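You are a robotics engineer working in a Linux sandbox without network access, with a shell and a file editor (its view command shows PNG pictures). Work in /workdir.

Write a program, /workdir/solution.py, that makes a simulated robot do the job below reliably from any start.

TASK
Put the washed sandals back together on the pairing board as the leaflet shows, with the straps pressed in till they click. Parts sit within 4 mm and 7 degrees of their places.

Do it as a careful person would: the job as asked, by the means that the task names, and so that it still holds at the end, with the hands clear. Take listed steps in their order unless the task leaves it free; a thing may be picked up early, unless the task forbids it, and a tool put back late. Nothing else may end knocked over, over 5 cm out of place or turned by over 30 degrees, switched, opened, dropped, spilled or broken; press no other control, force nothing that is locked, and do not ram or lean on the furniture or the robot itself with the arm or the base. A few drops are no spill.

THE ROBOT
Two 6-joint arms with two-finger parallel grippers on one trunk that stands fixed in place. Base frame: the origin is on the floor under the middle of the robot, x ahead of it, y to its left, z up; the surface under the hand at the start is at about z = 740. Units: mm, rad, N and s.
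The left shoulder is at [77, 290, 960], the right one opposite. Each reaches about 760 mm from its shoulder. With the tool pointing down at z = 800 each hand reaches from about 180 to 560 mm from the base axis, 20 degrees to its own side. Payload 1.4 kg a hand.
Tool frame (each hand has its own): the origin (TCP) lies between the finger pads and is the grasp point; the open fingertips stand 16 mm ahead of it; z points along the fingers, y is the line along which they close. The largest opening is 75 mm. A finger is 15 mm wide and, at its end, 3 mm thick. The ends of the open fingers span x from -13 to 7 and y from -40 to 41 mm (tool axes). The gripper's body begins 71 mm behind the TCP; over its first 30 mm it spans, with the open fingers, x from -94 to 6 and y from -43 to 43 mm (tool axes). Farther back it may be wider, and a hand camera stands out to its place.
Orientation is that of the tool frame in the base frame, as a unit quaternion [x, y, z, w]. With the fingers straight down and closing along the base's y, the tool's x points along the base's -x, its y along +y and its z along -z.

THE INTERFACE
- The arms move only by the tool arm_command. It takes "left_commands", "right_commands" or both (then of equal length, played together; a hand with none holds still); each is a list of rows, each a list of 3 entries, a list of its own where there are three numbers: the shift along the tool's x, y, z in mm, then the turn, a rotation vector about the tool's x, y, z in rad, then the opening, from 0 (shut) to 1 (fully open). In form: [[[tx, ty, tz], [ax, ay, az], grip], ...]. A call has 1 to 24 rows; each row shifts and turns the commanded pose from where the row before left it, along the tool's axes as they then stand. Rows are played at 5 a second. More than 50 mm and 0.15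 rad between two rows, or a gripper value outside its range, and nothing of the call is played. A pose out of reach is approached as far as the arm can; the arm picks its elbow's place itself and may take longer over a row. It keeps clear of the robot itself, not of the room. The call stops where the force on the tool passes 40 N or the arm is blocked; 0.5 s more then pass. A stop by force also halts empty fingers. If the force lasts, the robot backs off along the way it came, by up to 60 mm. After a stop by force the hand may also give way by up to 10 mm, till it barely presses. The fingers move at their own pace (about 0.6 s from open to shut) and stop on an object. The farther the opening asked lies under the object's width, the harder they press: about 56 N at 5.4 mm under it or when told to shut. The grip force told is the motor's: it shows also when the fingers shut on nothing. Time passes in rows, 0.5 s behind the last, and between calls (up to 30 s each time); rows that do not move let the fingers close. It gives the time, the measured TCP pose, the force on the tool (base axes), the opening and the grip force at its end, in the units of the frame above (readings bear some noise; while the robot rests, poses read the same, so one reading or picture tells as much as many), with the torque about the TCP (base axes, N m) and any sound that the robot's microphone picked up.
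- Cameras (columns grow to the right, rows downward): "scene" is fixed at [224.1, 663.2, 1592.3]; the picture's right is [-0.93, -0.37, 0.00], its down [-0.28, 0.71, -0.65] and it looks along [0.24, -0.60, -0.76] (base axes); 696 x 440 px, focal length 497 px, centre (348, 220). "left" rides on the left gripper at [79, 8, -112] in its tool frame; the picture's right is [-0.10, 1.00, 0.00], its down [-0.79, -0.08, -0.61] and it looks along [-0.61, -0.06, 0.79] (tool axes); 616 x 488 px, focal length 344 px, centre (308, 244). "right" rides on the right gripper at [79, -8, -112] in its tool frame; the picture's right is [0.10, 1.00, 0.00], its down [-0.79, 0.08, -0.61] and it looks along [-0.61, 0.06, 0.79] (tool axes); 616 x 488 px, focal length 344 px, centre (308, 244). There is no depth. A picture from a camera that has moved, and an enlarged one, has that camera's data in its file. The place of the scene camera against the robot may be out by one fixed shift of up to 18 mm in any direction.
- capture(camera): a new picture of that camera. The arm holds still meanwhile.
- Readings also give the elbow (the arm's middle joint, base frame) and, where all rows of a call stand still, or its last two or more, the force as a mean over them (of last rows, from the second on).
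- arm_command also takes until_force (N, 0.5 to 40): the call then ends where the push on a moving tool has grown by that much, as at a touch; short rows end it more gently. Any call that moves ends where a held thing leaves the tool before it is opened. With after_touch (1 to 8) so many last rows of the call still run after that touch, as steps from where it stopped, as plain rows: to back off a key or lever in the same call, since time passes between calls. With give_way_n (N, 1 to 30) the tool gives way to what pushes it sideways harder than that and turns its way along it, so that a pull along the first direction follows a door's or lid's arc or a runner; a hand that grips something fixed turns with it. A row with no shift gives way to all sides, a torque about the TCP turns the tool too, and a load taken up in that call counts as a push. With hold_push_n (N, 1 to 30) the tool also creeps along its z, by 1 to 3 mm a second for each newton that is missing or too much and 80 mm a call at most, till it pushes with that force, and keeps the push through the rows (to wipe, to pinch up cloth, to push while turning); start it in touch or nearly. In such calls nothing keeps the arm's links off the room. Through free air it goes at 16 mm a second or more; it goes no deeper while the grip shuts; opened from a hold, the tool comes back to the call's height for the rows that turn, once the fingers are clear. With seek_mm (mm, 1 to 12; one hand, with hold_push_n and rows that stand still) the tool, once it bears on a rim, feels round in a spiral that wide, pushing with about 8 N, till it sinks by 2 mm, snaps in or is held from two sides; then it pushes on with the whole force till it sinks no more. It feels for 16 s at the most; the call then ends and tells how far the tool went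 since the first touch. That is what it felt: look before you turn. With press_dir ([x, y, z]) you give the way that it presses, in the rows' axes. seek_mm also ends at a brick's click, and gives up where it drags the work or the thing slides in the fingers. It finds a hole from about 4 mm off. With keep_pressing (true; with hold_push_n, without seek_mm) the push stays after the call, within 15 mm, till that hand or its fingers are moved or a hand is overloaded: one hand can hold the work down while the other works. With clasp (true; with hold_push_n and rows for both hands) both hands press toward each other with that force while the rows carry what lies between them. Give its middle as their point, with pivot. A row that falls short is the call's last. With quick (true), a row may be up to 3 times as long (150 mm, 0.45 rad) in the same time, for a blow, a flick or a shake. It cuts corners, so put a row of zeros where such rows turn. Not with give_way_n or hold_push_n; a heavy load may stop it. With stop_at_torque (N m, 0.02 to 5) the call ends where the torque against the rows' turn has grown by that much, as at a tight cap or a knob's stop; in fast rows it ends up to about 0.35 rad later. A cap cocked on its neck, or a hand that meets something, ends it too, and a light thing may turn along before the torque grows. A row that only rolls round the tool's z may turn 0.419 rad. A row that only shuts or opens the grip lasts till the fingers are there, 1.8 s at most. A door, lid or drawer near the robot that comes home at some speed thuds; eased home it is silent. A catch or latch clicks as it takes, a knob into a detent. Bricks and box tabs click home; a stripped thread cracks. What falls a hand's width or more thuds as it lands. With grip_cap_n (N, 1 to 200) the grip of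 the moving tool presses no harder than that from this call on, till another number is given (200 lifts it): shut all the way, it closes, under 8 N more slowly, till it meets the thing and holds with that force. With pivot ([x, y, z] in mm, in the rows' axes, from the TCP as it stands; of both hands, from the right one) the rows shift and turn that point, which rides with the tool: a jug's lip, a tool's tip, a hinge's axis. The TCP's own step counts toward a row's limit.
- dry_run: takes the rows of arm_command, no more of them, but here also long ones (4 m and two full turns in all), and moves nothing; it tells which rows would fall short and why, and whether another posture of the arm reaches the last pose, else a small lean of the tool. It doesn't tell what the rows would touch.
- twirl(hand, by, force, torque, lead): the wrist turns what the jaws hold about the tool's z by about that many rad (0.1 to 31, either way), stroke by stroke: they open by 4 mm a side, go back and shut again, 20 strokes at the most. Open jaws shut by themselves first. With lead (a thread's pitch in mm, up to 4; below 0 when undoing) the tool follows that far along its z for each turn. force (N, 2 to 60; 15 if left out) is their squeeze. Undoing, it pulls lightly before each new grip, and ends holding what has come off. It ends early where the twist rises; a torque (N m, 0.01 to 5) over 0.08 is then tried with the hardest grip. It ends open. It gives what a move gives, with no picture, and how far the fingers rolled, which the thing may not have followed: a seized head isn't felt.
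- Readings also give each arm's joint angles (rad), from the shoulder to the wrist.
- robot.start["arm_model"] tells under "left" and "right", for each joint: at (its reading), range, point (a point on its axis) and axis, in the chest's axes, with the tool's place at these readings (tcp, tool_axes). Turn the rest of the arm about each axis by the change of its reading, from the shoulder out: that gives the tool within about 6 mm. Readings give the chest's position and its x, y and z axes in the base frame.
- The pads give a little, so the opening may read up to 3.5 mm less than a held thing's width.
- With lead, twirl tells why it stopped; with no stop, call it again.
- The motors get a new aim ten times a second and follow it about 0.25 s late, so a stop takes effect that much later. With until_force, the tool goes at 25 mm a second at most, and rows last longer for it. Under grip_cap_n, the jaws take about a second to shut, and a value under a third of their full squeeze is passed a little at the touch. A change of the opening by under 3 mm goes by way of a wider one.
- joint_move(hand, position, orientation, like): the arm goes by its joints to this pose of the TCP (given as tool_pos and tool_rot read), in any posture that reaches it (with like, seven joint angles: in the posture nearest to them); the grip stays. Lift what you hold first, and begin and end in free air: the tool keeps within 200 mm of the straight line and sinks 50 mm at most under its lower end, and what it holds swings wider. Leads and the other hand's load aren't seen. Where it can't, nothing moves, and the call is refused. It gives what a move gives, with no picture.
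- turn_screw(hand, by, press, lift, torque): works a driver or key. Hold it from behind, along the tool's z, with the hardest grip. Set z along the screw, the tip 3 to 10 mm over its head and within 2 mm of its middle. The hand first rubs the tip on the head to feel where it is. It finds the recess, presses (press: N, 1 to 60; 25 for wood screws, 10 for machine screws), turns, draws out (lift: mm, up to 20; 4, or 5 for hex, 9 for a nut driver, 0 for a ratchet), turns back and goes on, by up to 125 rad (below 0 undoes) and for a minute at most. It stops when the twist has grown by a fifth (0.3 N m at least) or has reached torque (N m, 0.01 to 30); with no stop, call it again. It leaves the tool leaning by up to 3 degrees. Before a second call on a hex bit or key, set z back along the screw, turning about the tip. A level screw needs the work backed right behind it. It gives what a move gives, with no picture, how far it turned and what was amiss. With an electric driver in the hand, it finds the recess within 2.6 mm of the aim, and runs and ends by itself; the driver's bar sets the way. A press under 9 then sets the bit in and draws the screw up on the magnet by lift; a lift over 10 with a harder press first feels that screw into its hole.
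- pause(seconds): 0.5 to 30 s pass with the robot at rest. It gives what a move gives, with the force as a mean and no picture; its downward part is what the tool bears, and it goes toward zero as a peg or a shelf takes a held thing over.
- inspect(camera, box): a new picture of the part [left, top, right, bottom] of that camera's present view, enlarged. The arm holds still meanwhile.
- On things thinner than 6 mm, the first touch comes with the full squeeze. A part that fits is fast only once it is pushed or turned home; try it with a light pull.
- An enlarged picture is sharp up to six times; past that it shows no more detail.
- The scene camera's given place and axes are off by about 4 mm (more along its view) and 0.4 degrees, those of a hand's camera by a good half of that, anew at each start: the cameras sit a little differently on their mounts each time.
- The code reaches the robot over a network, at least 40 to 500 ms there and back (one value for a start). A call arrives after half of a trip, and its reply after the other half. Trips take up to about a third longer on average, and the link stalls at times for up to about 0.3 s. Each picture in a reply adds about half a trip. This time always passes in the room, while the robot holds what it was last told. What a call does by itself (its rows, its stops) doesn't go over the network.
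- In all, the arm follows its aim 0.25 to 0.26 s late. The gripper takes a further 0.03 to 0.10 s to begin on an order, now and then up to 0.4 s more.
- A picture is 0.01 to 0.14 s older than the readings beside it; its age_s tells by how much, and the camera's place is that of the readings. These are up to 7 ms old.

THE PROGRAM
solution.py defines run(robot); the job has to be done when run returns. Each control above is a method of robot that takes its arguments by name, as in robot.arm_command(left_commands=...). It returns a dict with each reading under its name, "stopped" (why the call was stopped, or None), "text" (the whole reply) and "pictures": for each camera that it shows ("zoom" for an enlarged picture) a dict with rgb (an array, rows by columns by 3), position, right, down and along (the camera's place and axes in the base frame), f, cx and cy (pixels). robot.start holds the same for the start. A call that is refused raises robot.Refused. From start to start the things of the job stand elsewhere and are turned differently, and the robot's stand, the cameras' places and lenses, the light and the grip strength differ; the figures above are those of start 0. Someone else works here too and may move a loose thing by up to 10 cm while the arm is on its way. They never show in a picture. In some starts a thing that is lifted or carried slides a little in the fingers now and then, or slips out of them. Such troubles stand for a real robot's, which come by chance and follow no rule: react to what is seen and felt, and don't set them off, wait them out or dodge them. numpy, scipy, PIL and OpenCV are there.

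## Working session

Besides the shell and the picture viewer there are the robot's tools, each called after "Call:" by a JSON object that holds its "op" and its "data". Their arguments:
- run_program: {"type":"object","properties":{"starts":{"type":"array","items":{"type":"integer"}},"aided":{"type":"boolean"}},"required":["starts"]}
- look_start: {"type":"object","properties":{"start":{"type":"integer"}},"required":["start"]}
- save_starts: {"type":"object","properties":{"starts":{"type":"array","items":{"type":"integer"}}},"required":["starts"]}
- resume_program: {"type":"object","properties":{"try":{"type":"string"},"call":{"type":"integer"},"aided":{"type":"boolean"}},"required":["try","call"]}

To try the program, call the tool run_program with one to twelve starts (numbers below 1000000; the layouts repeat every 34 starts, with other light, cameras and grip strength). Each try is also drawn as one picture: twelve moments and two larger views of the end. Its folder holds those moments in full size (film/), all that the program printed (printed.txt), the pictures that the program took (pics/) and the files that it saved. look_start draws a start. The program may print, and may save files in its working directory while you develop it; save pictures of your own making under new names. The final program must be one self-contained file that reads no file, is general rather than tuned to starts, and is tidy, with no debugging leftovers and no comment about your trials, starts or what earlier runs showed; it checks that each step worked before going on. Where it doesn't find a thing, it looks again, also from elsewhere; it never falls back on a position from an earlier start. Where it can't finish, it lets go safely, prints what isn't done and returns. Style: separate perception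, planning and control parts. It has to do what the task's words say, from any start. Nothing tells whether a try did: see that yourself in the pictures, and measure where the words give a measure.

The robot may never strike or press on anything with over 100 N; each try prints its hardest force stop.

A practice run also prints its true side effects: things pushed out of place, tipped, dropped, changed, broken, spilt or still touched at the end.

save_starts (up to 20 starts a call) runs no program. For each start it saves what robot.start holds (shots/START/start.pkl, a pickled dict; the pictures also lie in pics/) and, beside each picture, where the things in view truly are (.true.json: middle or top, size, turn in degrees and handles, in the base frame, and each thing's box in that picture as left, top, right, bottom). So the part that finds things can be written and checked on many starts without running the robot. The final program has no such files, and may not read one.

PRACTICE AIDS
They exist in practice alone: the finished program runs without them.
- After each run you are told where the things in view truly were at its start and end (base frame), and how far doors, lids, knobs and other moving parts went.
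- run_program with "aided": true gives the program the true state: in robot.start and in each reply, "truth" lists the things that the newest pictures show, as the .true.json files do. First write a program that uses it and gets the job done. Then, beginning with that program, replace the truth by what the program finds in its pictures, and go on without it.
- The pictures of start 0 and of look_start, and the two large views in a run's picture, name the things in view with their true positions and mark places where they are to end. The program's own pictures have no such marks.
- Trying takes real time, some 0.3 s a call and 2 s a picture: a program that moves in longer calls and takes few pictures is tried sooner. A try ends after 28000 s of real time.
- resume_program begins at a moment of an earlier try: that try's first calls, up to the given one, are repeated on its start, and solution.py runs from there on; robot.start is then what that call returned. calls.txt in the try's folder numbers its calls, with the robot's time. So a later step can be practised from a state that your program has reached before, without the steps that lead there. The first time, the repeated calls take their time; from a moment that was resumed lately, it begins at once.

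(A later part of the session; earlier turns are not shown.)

```bash
cd /workdir && cat src/e_find.py src/f_plan.py
```

```text
# ======================================================================================
# Perception: finding things whose place is not known, by their colour and outline.
# ======================================================================================

def sketch(picture, bodies):
    """A rough drawing of bodies, the later over the earlier: each pixel's hue and which body it shows."""
    canvas = np.zeros((*picture.size[::-1], 2), np.uint8)
    for index, (shape, T) in enumerate(bodies):
        faces = apply(T, shape.faces)
        front = np.flatnonzero((np.sum(shape.normals @ T[:3, :3].T * faces[:, 0], 1) < 0) & (faces[..., 2].min(1) > 10))
        front = front[np.argsort(-norm(faces[front].mean(1)))]
        for corners, paint in zip(np.round(picture.pixels(faces[front]) * 8).astype(np.int32), shape.paints[front]):
            cv2.fillConvexPoly(canvas, corners, (int(HUE[paint]), index + 1), shift=3)
    return canvas[..., 0], canvas[..., 1].astype(int) - 1


def grown(mask, by):
    return cv2.dilate(mask.astype(np.uint8), np.ones((2 * by + 1, 2 * by + 1), np.uint8)) > 0


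class Search:
    """Looks through one picture for things that have gone from their place, and for those that are missing."""

    def __init__(self, world, hand, picture):
        self.world, self.hand, self.picture = world, hand, picture

    def in_sight(self, thing):
        """The share of a thing that the picture should show."""
        known = self.world.known()
        hues, which = sketch(self.picture, self.world.bodies(self.hand))
        own = [index for index, other in enumerate(known) if thing in (other, other.carrier)]
        return self.area(np.isin(which, own).sum(), self.world.pose_of(thing)[:3, 3]) / thing.kind.area

    def check_known(self, things, loose):
        """Learn from the things in sight. A loose one that isn't where it should be is missing from now on."""
        for thing in things:
            share = 0.0 if thing.pose is None else self.in_sight(thing)
            if share > 0.35 and not self.world.observe(self.hand, self.picture, thing) and share > 0.6 and thing in loose:
                thing.pose = None

    def find_missing(self):
        board = self.world.things[0]
        if board.pose is None:
            self.find_one([board])
        if board.pose is not None:
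            for hue in (BLUE, YELLOW, RED, CORK):
                while self.find_one([thing for thing in self.world.things if thing.pose is None and thing.kind.hue == hue]):
                    pass

    def area(self, count, point):
        """The size in square mm of so many pixels at this point."""
        seen = apply(inv(self.world.camera(self.hand)), point)
        return count * seen[2] ** 3 / norm(seen) / self.picture.f ** 2

    def point_at(self, pixel, height):
        camera = self.world.camera(self.hand)
        ray = camera[:3, :3] @ self.picture.rays(pixel)
        return camera[:3, 3] + ray * (height - camera[2, 3]) / min(ray[2], -0.01)

    def on_the_bench(self, point):
        board = self.world.things[0]
        if board.pose is None:
            return 300 < point[0] < 720 and abs(point[1]) < 330
        x, y = point[:2] - board.pose[:2, 3]
        return TABLE_EDGE - 40 < x < LEAFLET_FOOT + (200 if abs(y) > LANE[0] - 30 else 40) and abs(y) < NEIGHBOURS + 80

    def find_one(self, things):
        if not things:
            return False
        kind = things[0].kind
        hues, which = sketch(self.picture, self.world.bodies(self.hand))
        hidden = grown((which >= len(self.world.known())) | (hues == kind.hue), 4)
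        clues = np.where(hidden, 0, 2 * likeness(kind.hue, self.picture.rgb) - 1).astype(np.float32)
        coloured = cv2.morphologyEx((clues > 0).astype(np.uint8), cv2.MORPH_OPEN, np.ones((4, 4), np.uint8))
        _, _, stats, middles = cv2.connectedComponentsWithStats(coloured)
        patches = [(count, self.point_at(middle, TABLE_Z + kind.height / 2)) for count, middle in zip(stats[1:, 4], middles[1:])]
        patches = [(self.area(count, point), point) for count, point in patches if self.on_the_bench(point)]
        for area, point in sorted(patches, key=lambda patch: -patch[0])[:4]:
            if area > 0.2 * kind.area and self.identify(things, point, clues):
                return True
        return False

    def slide(self, kind, T, clues):
        """Slide a guess to where its outline covers the most of its colour: that area, and the pose there."""
        drawn = sketch(self.picture, [(kind.shape, inv(self.world.camera(self.hand)) @ T)])[0] == kind.hue
        left, top, width, height = cv2.boundingRect(drawn.astype(np.uint8))
        if width * height == 0:
            return 0.0, T
        reach = int(0.45 * max(width, height)) + 4
        window = np.pad(clues, reach)[top:top + height + 2 * reach, left:left + width + 2 * reach]
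        scores = cv2.matchTemplate(window, drawn[top:top + height, left:left + width].astype(np.float32), cv2.TM_CCORR)
        _, best, _, place = cv2.minMaxLoc(scores)
        middle = apply(T, kind.middle)
        pixel = self.picture.pixels(apply(inv(self.world.camera(self.hand)), middle))
        return self.area(best, middle), shifted(T, self.point_at(pixel + place - reach, middle[2]) - middle)

    def identify(self, things, point, clues):
        """Try each of the things in every turn about this point, and keep the one whose edges the picture shows."""
        guesses = []
        for thing in {thing.kind: thing for thing in things[::-1]}.values():
            for rest in thing.kind.rests:
                T = shifted(rest, (*(point - apply(rest, thing.kind.middle))[:2], TABLE_Z))
                guesses.append((*self.slide(thing.kind, T, clues), thing))
        trials = []
        for area, T, thing in sorted(guesses, key=lambda guess: -guess[0])[:5]:
            if area > 0.3 * thing.kind.area:
                T = self.slide(thing.kind, T, clues)[1]
                for T, spread in self.ways_to_lie(thing, T):
                    fit = self.try_out(thing, T, spread)
                    trials.append((fit.share * (fit.count >= 14) * area ** 0.5 - spread[2] / 8, fit, thing, T, spread))
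                    thing.pose = None
        if not trials:
            return False
        _, fit, thing, T, spread = max(trials, key=lambda trial: trial[0])
        if fit.share < 0.7 or fit.count < 14:
            return False
        self.world.learn(self.try_out(thing, T, spread))
        return True

    def ways_to_lie(self, thing, T):
        """Flat on the table, or partly on another thing if one is that near."""
        yield T, 8 * RESTING
        corners = apply(T, thing.kind.shape.corners)
        for other in self.world.known():
            reach = np.abs(apply(inv(self.world.pose_of(other)), corners) - other.kind.middle)[:, :2]
            if np.all(reach < np.ptp(other.kind.shape.corners, axis=0)[:2] / 2, 1).any():
                yield T, np.array([10, 10, 12, 0.15, 0.15, 0.1])
                return

    def try_out(self, thing, T, spread):
        self.world.put(thing, T, spread)
        return self.world.fit(self.hand, self.picture, thing)


# ======================================================================================
# Planning: how each sort of part may be gripped.
# ======================================================================================

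FULL_OPENING = 75.0
FINGERTIP = np.array([(6.4, 0.0, 15.0), (-6.5, 0.0, 15.0)])
HALF_TURN = pose(turn=(0, 0, np.pi))
YAWS = np.arange(24) * np.pi / 12
# Where along a sole or a footbed it may be gripped, each place with its cost.
SOLE_STATIONS = [(-48, 0.0)]
BED_STATIONS = [(-18, 0.0), (-36, 0.3), (-55, 0.8), (38, 2.5)]
ON_ITS_SIDE = pose((0, 0, BAND_WIDTH / 2), (0, -np.pi / 2, 0))


def grasp_from_above(x, y, top, depth, yaw, lean):
    """The tool's pose with the fingertips about x, y and reaching so deep below a top."""
    T = hand_down((0, 0, 0), yaw, lean)
    return shifted(T, (*((x, y) - apply(T, (3 * lean, 0, 11))[:2]), top - depth - apply(T, FINGERTIP)[:, 2].min()))


def flat_grasps(outline, top, depth, mirrored, stations):
    """Grasps across a sole or a footbed, as (tool pose, width, cost)."""
    inner, outer = outline[:15], outline[:13:-1]
    for x, cost in stations:
        right, left = (np.interp([x - 5, x + 5], *flank.T) for flank in (inner, outer))
        middle = (left + right) / (-2 if mirrored else 2)
        for turn in (0, np.pi):
            for lean in np.radians(np.arange(0, 46, 5)):
                yaw = np.arctan2(middle[1] - middle[0], 10) + turn
                yield grasp_from_above(x, middle.mean(), top, depth, yaw, lean), np.mean(left - right), cost + 2 * lean ** 2


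def strap_grasps(colour):
    """Grasps of a standing strap, across its width at the pad."""
    for yaw in (np.pi / 2, -np.pi / 2):
        for cant in np.radians([0, 5, -5, 10, -10, 15, -15, 22, -22]):
            for lean in np.radians(np.arange(-14, 64, 7)):
                T = pose(turn=(0, 0, yaw)) @ pose(turn=(cant, 0, 0)) @ hand_down((0, 0, 0), 0, lean)
                T = shifted(T, (0, 0, STRAP_TOP[colour] - 4) - apply(T, (-2, 0, 2)))
                yield T, BAND_WIDTH + 8 * abs(cant), 1.2 * lean ** 2 + 3 * abs(cant) + 14 * cant ** 2


def side_grasps(colour):
    """Grasps of a strap that lies on its side: at the pad to move it, slanting at a leg to stand it up."""
    to_strap = inv(ON_ITS_SIDE)
    for yaw in (np.pi / 2, -np.pi / 2):
        for lean in np.radians([0, 12, 24, 36]):
            yield to_strap @ grasp_from_above(4 - STRAP_TOP[colour], 0, BAND_WIDTH, 15, yaw, lean), 9.0, lean
    for side in (1, -1):
        for lean in np.radians([46, 50]):
            slope = side * (0.11 if colour == YELLOW else 0.04)
            yield to_strap @ grasp_from_above(-13, side * (STRAP_SPAN[colour] - 1), BAND_WIDTH, 15, slope, lean), 4.5, 0.0


def turned(rest, yaws):
    return [pose(turn=yaw * UP) @ rest for yaw in yaws]


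class Kind:
    """One sort of thing: its shape, the hue and area it is found by, how it may lie and be gripped.

    `twins` are the turns that leave it the same.
    """

    def __init__(self, shape, hue, area, rests, grasps=(), lying_grasps=(), twins=()):
        self.shape, self.hue, self.area, self.rests, self.twins = shape, hue, area, rests, [np.eye(4), *twins]
        self.grasps, self.lying_grasps = list(grasps), list(lying_grasps)
        self.middle, self.height = (shape.corners.min(0) + shape.corners.max(0)) / 2, np.ptp(shape.corners[:, 2])


BOARD = Kind(board_shape(), CORK, 45000, turned(pose(BOARD_SIZE[2] * UP), (-0.12, 0, 0.12)))
SOLES = {side: Kind(sole_shape(side == "right"), BLUE, 11500, turned(np.eye(4), YAWS),
                    flat_grasps(FOOT, SOLE_HEIGHT, 9.0, side == "right", SOLE_STATIONS)) for side in HANDS}
BEDS = {side: Kind(footbed_shape(side == "right"), CORK, 8500, turned(np.eye(4), YAWS),
                   flat_grasps(inset(FOOT, BED_INSET), BED_HEIGHT, 8.5, side == "right", BED_STATIONS)) for side in HANDS}
STRAPS = {colour: Kind(strap_shape(colour), colour, 1500, turned(np.eye(4), YAWS[:12]) + turned(ON_ITS_SIDE, YAWS),
                       strap_grasps(colour), side_grasps(colour), [HALF_TURN]) for colour in (YELLOW, RED)}


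# ======================================================================================
# Planning: room for the hand, which grasp by which arm, and the way there.
# ======================================================================================

# Counted from the middle of the board: the table's front edge, the foot of the leaflets,
# the free lanes beside the middle leaflet, and where the neighbours' things begin.
TABLE_EDGE, LEAFLET_FOOT, LANE, NEIGHBOURS = -220.0, 141.0, (212.0, 428.0), 545.0
LEAFLET_SLOPE, LEAFLET_HEIGHT = 2.0, 290.0
# Till the board is seen, the hands keep clear of leaflets as near as those behind a board here.
NEAREST_BOARD = np.array([420.0, 0.0, TABLE_Z])
FREE_VIEW = np.array([-0.31, 0.0, 0.95])
CELL, GRID_CORNER, GRID_SIZE = 3.0, np.array([-100.0, -960.0]), (380, 640)


def hand_points(opening):
    """Points strewn over the fingers' ends, and over the rest of the hand with its camera."""
    def section(z):
        x0, x1, y0, y1 = (np.interp(z, FINGER[:, 0], FINGER[:, k]) for k in (1, 2, 3, 4))
        return [(x, side * (opening / 2 + y1), z) for side in (1, -1) for x in np.linspace(x0, x1, 2 + int((x1 - x0) / 30))]

    half = max(52.0, opening / 2 + 24)
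    plate = [(x, y, z) for x in np.linspace(-94, 8, 4) for y in np.linspace(-half, half, 4) for z in (-55, -85)]
    camera = [(87 + x, y, -122 + z) for x, z in ((17, 0), (12, 12), (0, 17), (-17, 0), (-45, 6)) for y in (-20, 20)]
    motor = [(-44 + x, y, -190) for x, y in ((32, 0), (0, 32), (-32, 0), (0, -32))]
    return np.array(section(15) + section(4) + section(-8)), np.array(section(-22) + section(-38) + plate + camera + motor)


def spread_over(poses, points):
    return np.einsum("...ij,kj->...ki", poses[..., :3, :3], points, optimize=True) + poses[..., None, :3, 3]


class Ground:
    """How high things stand at each spot of the table, widened by three margins."""

    def __init__(self, world, without=()):
        self.board = NEAREST_BOARD if world.things[0].pose is None else world.things[0].pose[:3, 3]
        x, y = (GRID_CORNER - self.board[:2])[:, None, None] + CELL * np.indices(GRID_SIZE)
        height = np.clip((x - LEAFLET_FOOT + 8) * LEAFLET_SLOPE, 0, LEAFLET_HEIGHT)
        height *= (np.abs(y) < LANE[0]) | (np.abs(y) > LANE[1])
        height = (TABLE_Z + height).astype(np.float32)
        faces = [face for thing in world.known() if thing not in without for face in
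                 apply(world.pose_of(thing), thing.kind.shape.faces[thing.kind.shape.paints != PLAIN])]
        for face in sorted(faces, key=lambda face: face[:, 2].max()):
            corners = np.round((face[:, 1::-1] - GRID_CORNER[::-1]) / CELL).astype(np.int32)
            cv2.fillConvexPoly(height, corners, float(face[:, 2].max()))
        self.heights = [cv2.dilate(height, cv2.getStructuringElement(cv2.MORPH_ELLIPSE, (n, n))) for n in (3, 7, 13)]

    def gaps(self, points, margin):
        cells = np.round((points[..., :2] - GRID_CORNER) / CELL).astype(int).clip(0, np.array(GRID_SIZE) - 1)
        return points[..., 2] - self.heights[margin][cells[..., 0], cells[..., 1]]

    def crowding(self, poses, opening):
        """For each tool pose, a cost for coming near to things; it is infinite for touching them."""
        tips, body = (spread_over(poses, points) for points in hand_points(opening))
        touching = (self.gaps(tips, 0).min(-1) < 1) | (self.gaps(body, 1).min(-1) < 6) | (body[..., 0].min(-1) < 110)
        cost = 1.5 * (self.gaps(tips, 1).min(-1) < 1) + 2 * ramp(self.gaps(body, 2).min(-1), 25, 5)
        return np.where(touching, np.inf, cost)

    def free_places(self, kind, rest, chance, most=700):
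        """Poses on the bare table where a part could be put down."""
        spots = np.mgrid[TABLE_EDGE + 40:150:22, -NEIGHBOURS:NEIGHBOURS:22, 0:1].reshape(3, -1).T + (*self.board[:2], TABLE_Z)
        rest = shifted(rest, -apply(rest, kind.middle) * (1, 1, 0))
        poses = np.tile(turned(rest, YAWS), (len(spots), 1, 1))
        poses = shifted(poses, np.repeat(spots, 24, 0))
        points = spread_over(poses, np.unique(np.round(kind.shape.corners / 12) * 12, axis=0))
        bare = points[..., 2] - self.gaps(points, 2) < TABLE_Z + 1
        x, y = np.moveaxis(points[..., :2] - self.board[:2], -1, 0)
        poses = poses[np.all(bare & (x > TABLE_EDGE + 15) & (np.abs(y) < NEIGHBOURS - 40), 1)]
        return chance.permutation(poses)[:most]


def strain(joints):
    """A cost for postures near the limits of the arm; it is infinite beyond what is safe."""
    room, elbow = joint_room(joints), joints[..., 2]
    return np.where((room < 0.07) | (elbow < 0.52), np.inf, 2 * ramp(room, 0.3, 0.07) ** 2 + 3 * ramp(elbow, 1.1, 0.52) ** 2)


class Transfer:
    """One carry: this hand takes a part with this grasp and brings it to this pose."""

    def __init__(self, cost, hand, grasp, goal, final):
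        self.cost, self.hand, self.goal, self.final = cost, hand, goal, final
        self.grasp, self.width = grasp[:2]
        self.opening = wide_enough(self.width)


def wide_enough(width):
    return min(FULL_OPENING, 6 * round(width / 6) + 20)


class Planner:
    """Plans for one part, among the other things as they stand now."""

    def __init__(self, world, thing, chance):
        self.world, self.thing, self.chance = world, thing, chance
        self.ground = Ground(world, [thing])

    def tool_costs(self, hand, poses, opening):
        """For each tool pose, the cost of getting there from straight above."""
        cost = sum(strain(self.world.joints_for(hand, shifted(poses, rise * UP))) for rise in (0, 28)) / 2
        reached = np.isfinite(cost)
        if reached.any():
            cost[reached] += self.ground.crowding(poses[reached], opening)
        return cost

    def grasp_costs(self, hand, poses, grasps):
        """A table of costs, with a row for each pose of the part and a column for each grasp."""
        columns = [self.tool_costs(hand, poses @ G, wide_enough(width)) + cost / 2 for G, width, cost in grasps]
        return np.reshape(columns, (len(grasps), len(poses))).T

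    def transfer(self, goals, goal_costs, whim=0.0):
        """The first carry on the cheapest way to one of the goals, straight or by way of the table."""
        kind, here = self.thing.kind, self.world.pose_of(self.thing)
        lying = tilt_of(here) > 0.8
        grasps, rest = (kind.lying_grasps, ON_ITS_SIDE) if lying else (kind.grasps, np.eye(4))
        if lying:
            goals = self.ground.free_places(kind, pose(turn=(0, -0.1, 0)), self.chance)
            goal_costs = norm(goals[:, :2, 3] - self.ground.board[:2] + (120, 0)) / 200
        takes, puts, plans = {}, {}, []
        for hand in HANDS:
            takes[hand] = self.grasp_costs(hand, here[None], grasps)[0] + whim * self.chance.random(len(grasps))
            table = self.grasp_costs(hand, goals, grasps) + goal_costs[:, None]
            puts[hand] = table.min(0, initial=np.inf)
            for k in np.flatnonzero(np.isfinite(takes[hand] + puts[hand])):
                plans.append(Transfer(takes[hand][k] + puts[hand][k], hand, grasps[k], goals[table[:, k].argmin()], not lying))
        if min([plan.cost for plan in plans], default=np.inf) > 4:
            plans += self.stopovers(grasps, rest, takes, puts)
        return min(plans, key=lambda plan: plan.cost, default=None)

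    def stopovers(self, grasps, rest, takes, puts):
        places = self.ground.free_places(self.thing.kind, rest, self.chance)

        def table(hand, costs):
            best = [k for k in np.argsort(costs)[:30] if np.isfinite(costs[k])]
            return best, self.grasp_costs(hand, places, [grasps[k] for k in best]) + costs[best]

        onward = np.hstack([table(hand, puts[hand])[1] for hand in HANDS]).min(1, initial=30.0)
        onward += 4 + norm(places[:, :2, 3] - self.ground.board[:2] + (60, 0)) / 300
        for hand in HANDS:
            best, costs = table(hand, takes[hand])
            costs += onward[:, None]
            if np.isfinite(costs).any():
                place, k = np.unravel_index(costs.argmin(), costs.shape)
                yield Transfer(costs[place, k], hand, grasps[best[k]], places[place], False)

    def raised(self, hand, T, rise, back=0.0):
        """Joints for a tool pose lifted and drawn back, leaning outward as far as the arm needs it."""
        out = unit((T[:3, 3] - ARM_BASE[hand]) * (1, 1, 0))
        leans = np.arange(0, 0.8, 0.04)
        poses = np.array([pose(turn=lean * np.cross(out, UP)) @ T for lean in leans])
        poses[:, :3, 3] = T[:3, 3] + rise * UP - back * out
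        joints = self.world.joints_for(hand, poses)
        best = np.argmin(np.minimum(strain(joints), 50 - 100 * joint_room(joints)) + 14 * leans)
        return joints[best].clip(JOINT_LOW + (0.05, 0.05, 0.25, 0.05, 0.05, 0.05), JOINT_HIGH - 0.05)

    def viewpoint(self, hand, point, distance, yaw=None):
        """Joints that show this point in the free part of the hand's picture, from about so far and from this side."""
        heading = np.arctan2(*(point - ARM_BASE[hand])[1::-1])
        choices = [(turn, lean, share) for turn in np.arange(-1.6, 1.7, 0.2) for lean in np.arange(-0.2, 0.9, 0.1)
                   for share in (1.0, 0.85, 0.7)]
        poses = np.array([hand_down(point, (heading if yaw is None else yaw) + turn, lean)
                          @ pose(-camera_mount(hand)[:3, 3] - share * distance * FREE_VIEW) for turn, lean, share in choices])
        joints, (turn, lean, share) = self.world.joints_for(hand, poses), np.transpose(choices)
        cost = np.minimum(strain(joints) + self.ground.crowding(shifted(poses, -25 * UP), FULL_OPENING), 1000)
        return joints[np.argmin(cost + 2 * np.abs(turn) + 4 * lean ** 2 - 5 * share)].clip(JOINT_LOW, JOINT_HIGH)

    def route(self, hand, goal):
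        """Corners of a low way to these joints that is clear of things and keeps a load over the table."""
        world = self.world
        points, start = np.vstack(hand_points(FULL_OPENING)), world.joints[hand]
        loaded = self.thing is not None and self.thing.carrier == hand
        if loaded:
            points = np.vstack([points, apply(self.thing.pose, np.vstack([self.thing.kind.shape.corners, self.thing.kind.middle]))])

        def trouble(corners):
            poses = np.array([world.tool_at(hand, q) for a, b in zip(corners, corners[1:])
                              for q in np.linspace(a, b, 2 + int(np.abs(b - a).max() / 0.035))])
            swept = spread_over(poses, points)
            cost = np.maximum(18 - self.ground.gaps(swept, 2).min(1), 0) + 20 * np.maximum(3 - self.ground.gaps(swept, 0).min(1), 0)
            cost += np.maximum(100 - swept[..., 0].min(1), 0)
            if loaded:
                cost += 0.1 * np.maximum(self.ground.board[0] + TABLE_EDGE + 30 - swept[:, -1, 0], 0)
            return cost.sum() + 0.03 * norm(np.diff(poses[:, :3, 3], axis=0)).sum()

        here, there = world.pose_of(hand), world.tool_at(hand, goal)
        ways = [[goal]]
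        for rise in (0, 25, 50, 85, 130):
            first, last = self.raised(hand, here, rise), self.raised(hand, there, rise)
            halfway = world.tool_at(hand, (first + last) / 2)
            ways += [[first, goal], [last, goal], [first, last, goal]]
            ways += [[first, self.raised(hand, halfway, 10, back), last, goal] for back in (-50, 60)]
            ways += [[first, self.raised(hand, here, rise, back), self.raised(hand, there, rise, back / 3), last, goal]
                     for back in (70, 160)]
            ways += [[first, self.raised(hand, there, rise, back), last, goal] for back in (70, 160)]
        return min(ways, key=lambda way: trouble([start] + way) + 0.3 * len(way))
```

```bash
cd /workdir && cat src/g_arm.py src/h_job.py
```

```text
# ======================================================================================
# Control: one soft arm. Each joint trails its aim by its friction, so the aims lead by
# that much; how much is learnt from every move.
# ======================================================================================

STIFFNESS = np.array([80.0, 80.0, 80.0, 10.0, 10.0, 10.0]) * 1000
JOINT_LEVERS = np.array([480.0, 480.0, 350.0, 270.0, 250.0, 250.0])


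class Mishap(Exception):
    """Something went otherwise than planned; the step begins again from a new look."""


def paced(corners, pace):
    """Joint angles row by row through these corners, at up to `pace` mm a row, easing in and out."""
    corners = np.array(corners)
    marks = np.concatenate([[0], np.cumsum(np.abs(np.diff(corners, axis=0) * JOINT_LEVERS).max(1) + 1e-6)])
    left, step = [0.0], 2.0
    while left[-1] + step < marks[-1]:
        left.append(left[-1] + step)
        step = min(pace, 1.7 * step, 8.0 + 0.45 * (marks[-1] - left[-1]))
    return np.column_stack([np.interp(marks[-1] - np.array(left[::-1]), marks, column) for column in corners.T])


class Arm:
    def __init__(self, robot, world, hand):
        self.robot, self.world, self.hand = robot, world, hand
        self.drag, self.sag = np.array([6.0, 22.0, 20.0, 14.0, 10.0, 9.0]) / 1000, np.zeros(6)
        self.take(robot.start)
        self.aim, self.grip = self.joints, min(1.0, self.opening / FULL_OPENING)

    def take(self, reply):
        """Keep a reply's readings. The tool's place is read more finely than the joints and sharpens them."""
        joints = joints_from_reading(self.hand, reply[self.hand + "_joint angles"])
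        moves = jacobian(self.hand, joints)[:3]
        gap = reply[self.hand + "_tool_pos"] - tool_pose(self.hand, joints)[:3, 3]
        self.joints = joints + moves.T @ np.linalg.solve(moves @ moves.T + 200.0 ** 2 * np.eye(3), gap)
        self.opening, self.reply = reply[self.hand + "_gripper_width"], reply
        self.world.note_reading(self.hand, self.joints, self.opening)

    def reset_aim(self):
        """Make the aim known again, at the place where the arm is."""
        T = tool_pose(self.hand, self.joints)
        self.aim = self.joints
        try:
            self.take(self.robot.joint_move(hand=self.hand, position=T[:3, 3].tolist(),
                                            orientation=Rotation.from_matrix(T[:3, :3]).as_quat().tolist(),
                                            like=list(self.reply[self.hand + "_joint angles"])))
        except self.robot.Refused:
            pass

    def play(self, aims, **options):
        """Send these aims, a row each or more. Gives what was heard and told meanwhile."""
        rows, told = [], ""
        for aim in aims:
            whole = inv(tool_pose(self.hand, self.aim)) @ tool_pose(self.hand, aim)
            parts = 1 + int(max(norm(whole[:3, 3]) / 46, norm(turn_of(whole)) / 0.14))
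            poses = [tool_pose(self.hand, q) for q in np.linspace(self.aim, aim, parts + 1)]
            steps = [inv(a) @ b for a, b in zip(poses, poses[1:])]
            rows += [[step[:3, 3].tolist(), turn_of(step).tolist(), self.grip] for step in steps]
            self.aim = aim
        for first in range(0, len(rows), 24):
            self.take(self.robot.arm_command(**{self.hand + "_commands": rows[first:first + 24]}, **options))
            told += self.reply["text"]
            if self.reply["stopped"]:
                reason = self.reply["stopped"]
                self.reset_aim()
                raise Mishap(f"the {self.hand} arm was stopped: {reason}")
        return told

    def follow(self, path, still=5):
        """Make the readings follow a path, row by row, and come to rest."""
        aims, last, sense, run = [self.aim], self.joints, np.zeros(6), np.zeros(6)
        for joints in path:
            step = joints - last
            moving = (np.abs(step) > 0.001) | (step * sense > 0)
            run = np.where(moving, np.abs(step) + run * (step * sense > 0), run)
            sense, last = np.where(moving, np.sign(step), sense), np.where(moving, joints, last)
            aims.append(np.where(moving, joints + self.sag + sense * self.drag, aims[-1]).clip(JOINT_LOW, JOINT_HIGH))
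        self.play(aims[1:] + aims[-1:] * still)
        return sense * (run > 0.012)

    def move(self, *corners, pace=40.0, still=4):
        """Go through free air, and learn from what is left over at the end."""
        self.learn(self.follow(paced((self.joints,) + corners, pace), still))

    def learn(self, sense):
        surprise = np.clip(self.aim - self.joints - self.sag - sense * self.drag, -0.02, 0.02) * np.abs(sense)
        self.sag += 0.25 * surprise
        self.drag = np.clip(self.drag + 0.2 * sense * surprise, 0, 0.05)

    def come_down(self, T, height=16.0, sideways=1.0):
        """Arrive at a tool pose from above, each joint always from the same side, so that its play repeats."""
        goal, above = self.world.joints_for(self.hand, np.array([T, shifted(T, height * UP)]))
        aside = above - sideways * np.array([0.016, 0.0, 0.015 * np.sign(goal[2] - above[2]), 0.0, -0.025, 0.025])
        path = [aside, aside, aside, (aside + above) / 2, above, *paced([above, goal], 10.0)]
        self.learn(self.follow(path, still=6))

    def set_fingers(self, opening, rows=1, **options):
        self.grip = float(np.clip(opening / FULL_OPENING, 0, 1))
        self.play([self.aim] * rows, **options)


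# ======================================================================================
# Control: looking and moving about.
# ======================================================================================

# Points of the left half of the table that a survey looks at.
SURVEY_POINTS = [(430, 80), (380, 340), (560, 360), (690, 300), (330, 40), (480, 540), (760, 320), (300, 480)]


class Bench:
    """The robot with what it knows of its table."""

    def __init__(self, robot, kinds):
        self.robot, self.world, self.chance = robot, World(kinds), np.random.default_rng(0)
        self.arms = {hand: Arm(robot, self.world, hand) for hand in HANDS}
        self.board, self.grey, self.parked = self.world.things[0], {}, set()
        for hand in HANDS:
            picture = Picture(robot.start["pictures"][hand])
            self.grey[hand] = picture.grey
            self.world.find_mount(hand, picture)

    def planner(self, thing=None):
        return Planner(self.world, thing, self.chance)

    def loose(self):
        return [thing for thing in self.world.known() if thing.carrier is None and thing is not self.board]

    def picture(self, hand, points=None):
        """A new picture from a hand, enlarged on these points if there are any."""
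        if points is None:
            return Picture(self.robot.capture(camera=hand)["pictures"][hand], self.grey[hand])
        whole = Picture(self.robot.start["pictures"][hand], self.grey[hand])
        pixels = whole.pixels(apply(inv(self.world.camera(hand)), points)).clip(0, whole.size)
        size = whole.size * np.clip(((np.ptp(pixels, axis=0) + 30) / whole.size).max(), 0.25, 1.0)
        corner = ((pixels.min(0) + pixels.max(0) - size) / 2).clip(0, whole.size - size)
        box = np.round([*corner, *(corner + size)]).astype(int).tolist()
        return Picture(self.robot.inspect(camera=hand, box=box)["pictures"]["zoom"], self.grey[hand])

    def look(self, hand, things, points=None):
        """Whether each of these things is seen about where it should be."""
        picture = self.picture(hand, points)
        return [self.world.observe(hand, picture, thing) for thing in things]

    def look_round(self, hand):
        search = Search(self.world, hand, self.picture(hand))
        search.check_known([self.board] + self.loose(), self.loose())
        search.find_missing()

    def survey(self, wanted):
        """Look over the table, from more and more places, till the wanted things are found."""
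        for turn in (0.0, 0.9, -0.9):
            for points in (SURVEY_POINTS[:4], SURVEY_POINTS[4:]):
                for hand in HANDS:
                    for x, y in points:
                        if all(thing.pose is not None for thing in wanted):
                            return
                        point = np.array([x, y * SIDE[hand], TABLE_Z])
                        self.travel(hand, self.planner().viewpoint(hand, point, 400, turn * SIDE[hand]))
                        self.look_round(hand)

    def travel(self, hand, joints, load=None):
        self.park(OTHER[hand])
        self.parked.discard(hand)
        arm = self.arms[hand]
        if load is None:
            arm.grip = 1.0
        arm.move(*self.planner(load).route(hand, joints), pace=42.0 if load is None else 30.0)

    def park(self, hand):
        if hand not in self.parked:
            rest = hand_down((270, 450 * SIDE[hand], 960), 0.6 * SIDE[hand], 0.2)
            self.arms[hand].move(*self.planner().route(hand, solve_joints(hand, rest)[0]), still=2)
            self.parked.add(hand)


# ======================================================================================
# Control: the job.
# ======================================================================================

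class Seat:
    """Where a part belongs: its pose on a base, and how deep it goes down between pegs, rim or slots."""

    def __init__(self, name, kind, base, place, depth, play):
        self.name, self.kind, self.base, self.place = name, kind, base, pose(place)
        self.depth, self.play, self.part = depth, play, None


class Job(Bench):
    def __init__(self, robot):
        kinds = [("board", BOARD)] + [(f"{side} sole", SOLES[side]) for side in HANDS]
        kinds += [(f"{side} footbed", BEDS[side]) for side in HANDS]
        kinds += [("toe strap", STRAPS[YELLOW])] * 2 + [("instep strap", STRAPS[RED])] * 2
        super().__init__(robot, kinds)
        soles = dict(zip(HANDS, self.world.things[1:3]))
        self.steps = [
            [Seat(f"{side} sole", SOLES[side], self.board, (*SEAT * (1, SIDE[side]), 0), PEG_HEIGHT, 1.6) for side in HANDS],
            [Seat(f"{side} footbed", BEDS[side], soles[side], (0, 0, SOLE_FLOOR), SOLE_HEIGHT - SOLE_FLOOR, 0.7)
             for side in HANDS]]
        for name, colour in (("toe strap", YELLOW), ("instep strap", RED)):
            place = (STRAP_X[colour], 0, SOLE_HEIGHT - TAB_LENGTH)
            self.steps.append([Seat(f"{side} {name}", STRAPS[colour], soles[side], place, TAB_LENGTH, 0.7) for side in HANDS])

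    def run(self):
        for arm in self.arms.values():
            arm.reset_aim()
        self.survey(self.world.things)
        for step in self.steps:
            for seat in step:
                if not self.fill(seat):
                    print("not done:", seat.name)
                    return
        for hand in HANDS:
            self.park(hand)

    def part_for(self, seat):
        spare = [thing for thing in self.world.things if thing.kind is seat.kind and thing.carrier is None]
        self.survey(spare)
        spare = [thing for thing in spare if thing.pose is not None]
        if not spare:
            raise Mishap("it was not found")
        return max(spare, key=lambda thing: SIDE[seat.name.split()[0]] * thing.pose[1, 3])

    def fill(self, seat):
        for attempt in range(8):
            try:
                thing = self.part_for(seat)
                plan = self.planner(thing).transfer(*self.goals(seat), whim=0.3 * attempt)
                if plan is None:
                    raise Mishap("it is out of reach")
                self.pick(thing, plan)
                if not plan.final:
                    self.put_down(plan.hand, thing, plan.goal)
                elif self.put_in(plan.hand, thing, seat):
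                    return True
            except Mishap as mishap:
                print(f"{seat.name}: {mishap}")
                self.let_go()
        return False

    def let_go(self):
        for thing in self.world.known():
            if thing.carrier in HANDS:
                self.arms[thing.carrier].set_fingers(FULL_OPENING)
                thing.pose = thing.carrier = None

    def goals(self, seat, tilts=(0.0,)):
        """The poses in which a part may arrive at its seat, and what each costs."""
        T = shifted(self.world.pose_of(seat.base) @ seat.place, 4 * UP)
        return (np.array([T @ pose(turn=(0, tilt, 0)) @ twin for twin in seat.kind.twins for tilt in tilts]),
                np.tile(30 * np.abs(tilts), len(seat.kind.twins)))

    def misfit(self, thing, T):
        """A thing's shift and turn from a pose."""
        offsets = [offset_of(inv(T) @ self.world.pose_of(thing) @ twin) for twin in thing.kind.twins]
        return min(offsets, key=lambda offset: norm(offset[3:]))

    def pick(self, thing, plan):
        world, hand, arm = self.world, plan.hand, self.arms[plan.hand]
        planner, planned = self.planner(thing), thing.pose
        self.travel(hand, planner.raised(hand, planned @ plan.grasp, 55))
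        self.look_round(hand)
        if thing.pose is None or np.any(np.abs(self.misfit(thing, planned)) > 12 * FREE):
            raise Mishap("it is not where it was seen before")
        arm.grip = plan.opening / FULL_OPENING
        arm.move(*(world.joints_for(hand, shifted(thing.pose @ plan.grasp, rise * UP)) for rise in (28, 0)), pace=12.0)
        for _ in range(3):
            world.loosen(thing, RESTING)
            if not self.look(hand, [thing])[0]:
                raise Mishap("it is not between the fingers")
            gap = (thing.pose @ plan.grasp - world.pose_of(hand))[:3, 3]
            if abs(gap[2]) < 1.8 and norm(gap) < 3.5:
                break
            arm.come_down(thing.pose @ plan.grasp, 14, sideways=0.0)
        arm.set_fingers(0, rows=3)
        world.put(thing, thing.pose, FREE, hand)
        if abs(arm.opening - plan.width) > 4:
            raise Mishap("the fingers did not close on it")
        arm.move(planner.raised(hand, world.pose_of(hand), 25), planner.raised(hand, world.pose_of(hand), 45), pace=15.0)
        self.look_at_load(hand, thing, 2.5)

    def look_at_load(self, hand, thing, slide, base=None, points=None):
        """See where the base of a held thing is, and how the thing sits in the fingers now."""
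        picture = self.picture(hand, points)
        if base is not None:
            if base is not self.board:
                self.world.loosen(base, slide * RESTING)
            if not self.world.observe(hand, picture, base):
                raise Mishap(f"the {base.name} is not seen")
        for spread in (slide, 4, 12):
            self.world.loosen(thing, spread * FREE)
            if self.world.observe(hand, picture, thing):
                return
        raise Mishap("it is not seen in the fingers")

    def release(self, hand, thing, carrier=None):
        arm = self.arms[hand]
        self.world.put(thing, self.world.pose_of(thing), 3 * FREE, carrier)
        arm.set_fingers(arm.opening + 18, rows=2)
        planner, T = self.planner(), self.world.pose_of(hand)
        arm.move(planner.raised(hand, T, 25), planner.raised(hand, T, 55), pace=15.0, still=1)
        arm.set_fingers(FULL_OPENING)

    def put_down(self, hand, thing, goal):
        arm = self.arms[hand]
        self.travel(hand, self.planner(thing).raised(hand, goal @ inv(thing.pose), 35), thing)
        self.look_at_load(hand, thing, 2.5)
        lowest = apply(goal, thing.kind.shape.corners)[:, 2].min()
        arm.move(self.planner(thing).raised(hand, goal @ inv(thing.pose), TABLE_Z - lowest - 1), pace=10.0)
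        self.release(hand, thing)
        thing.pose = None
        self.look_round(hand)

    def put_in(self, hand, thing, seat):
        world, arm, planner = self.world, self.arms[hand], self.planner(thing)
        goals, costs = self.goals(seat, (0.0, 0.04, -0.04, 0.08, -0.08))
        costs = costs + planner.tool_costs(hand, goals @ inv(thing.pose), arm.opening)
        place = inv(world.pose_of(seat.base)) @ shifted(goals[costs.argmin()], -4 * UP)
        self.travel(hand, planner.raised(hand, goals[costs.argmin()] @ inv(thing.pose), 32), thing)
        self.look_at_load(hand, thing, 2.5, seat.base)
        self.insert(hand, thing, seat, place)
        self.release(hand, thing, seat.base)
        self.look(hand, [seat.base, thing])
        error = self.misfit(thing, world.pose_of(seat.base) @ seat.place)
        if abs(error[2]) < 2 and norm(error[:2]) < 3.5:
            seat.part = thing
            return True
        world.put(thing, world.pose_of(thing), FREE)
        return False

    def hover(self, hand, thing, seat, place, tries=8):
        world, arm = self.world, self.arms[hand]
        for _ in range(tries):
            mouth = shifted(world.pose_of(seat.base) @ place, seat.depth * UP)
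            way = jacobian(hand, world.joints_for(hand, mouth @ inv(thing.pose)), mouth[:3, 3])[:3, 1]
            lead = 2.5 * way / way[2] + seat.depth * UP
            arm.come_down(shifted(world.pose_of(seat.base) @ place, lead) @ inv(thing.pose))
            self.look_at_load(hand, thing, 0.3, seat.base, self.close_up(seat))
            error = self.misfit(thing, shifted(world.pose_of(seat.base) @ place, lead))
            if np.abs(error[:2]).max() < seat.play:
                break
        return error, -way[2]

    def close_up(self, seat):
        if seat.base is self.board:
            return None
        return apply(self.world.pose_of(seat.base) @ seat.place, level(oblong(-15, 0, 130, 110), 0))

    def insert(self, hand, thing, seat, place):
        world, arm = self.world, self.arms[hand]
        error, lever = self.hover(hand, thing, seat, place)
        path = [arm.joints + np.eye(6)[1] * down / lever for down in (2, 4, 6, 6)]
        home = world.joints_for(hand, world.pose_of(seat.base) @ place @ inv(thing.pose))
        arm.follow(path + list(np.linspace(path[-1], home, 4)))
        self.look_at_load(hand, thing, 1.0, seat.base, self.close_up(seat))


def run(robot):
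    Job(robot).run()
```

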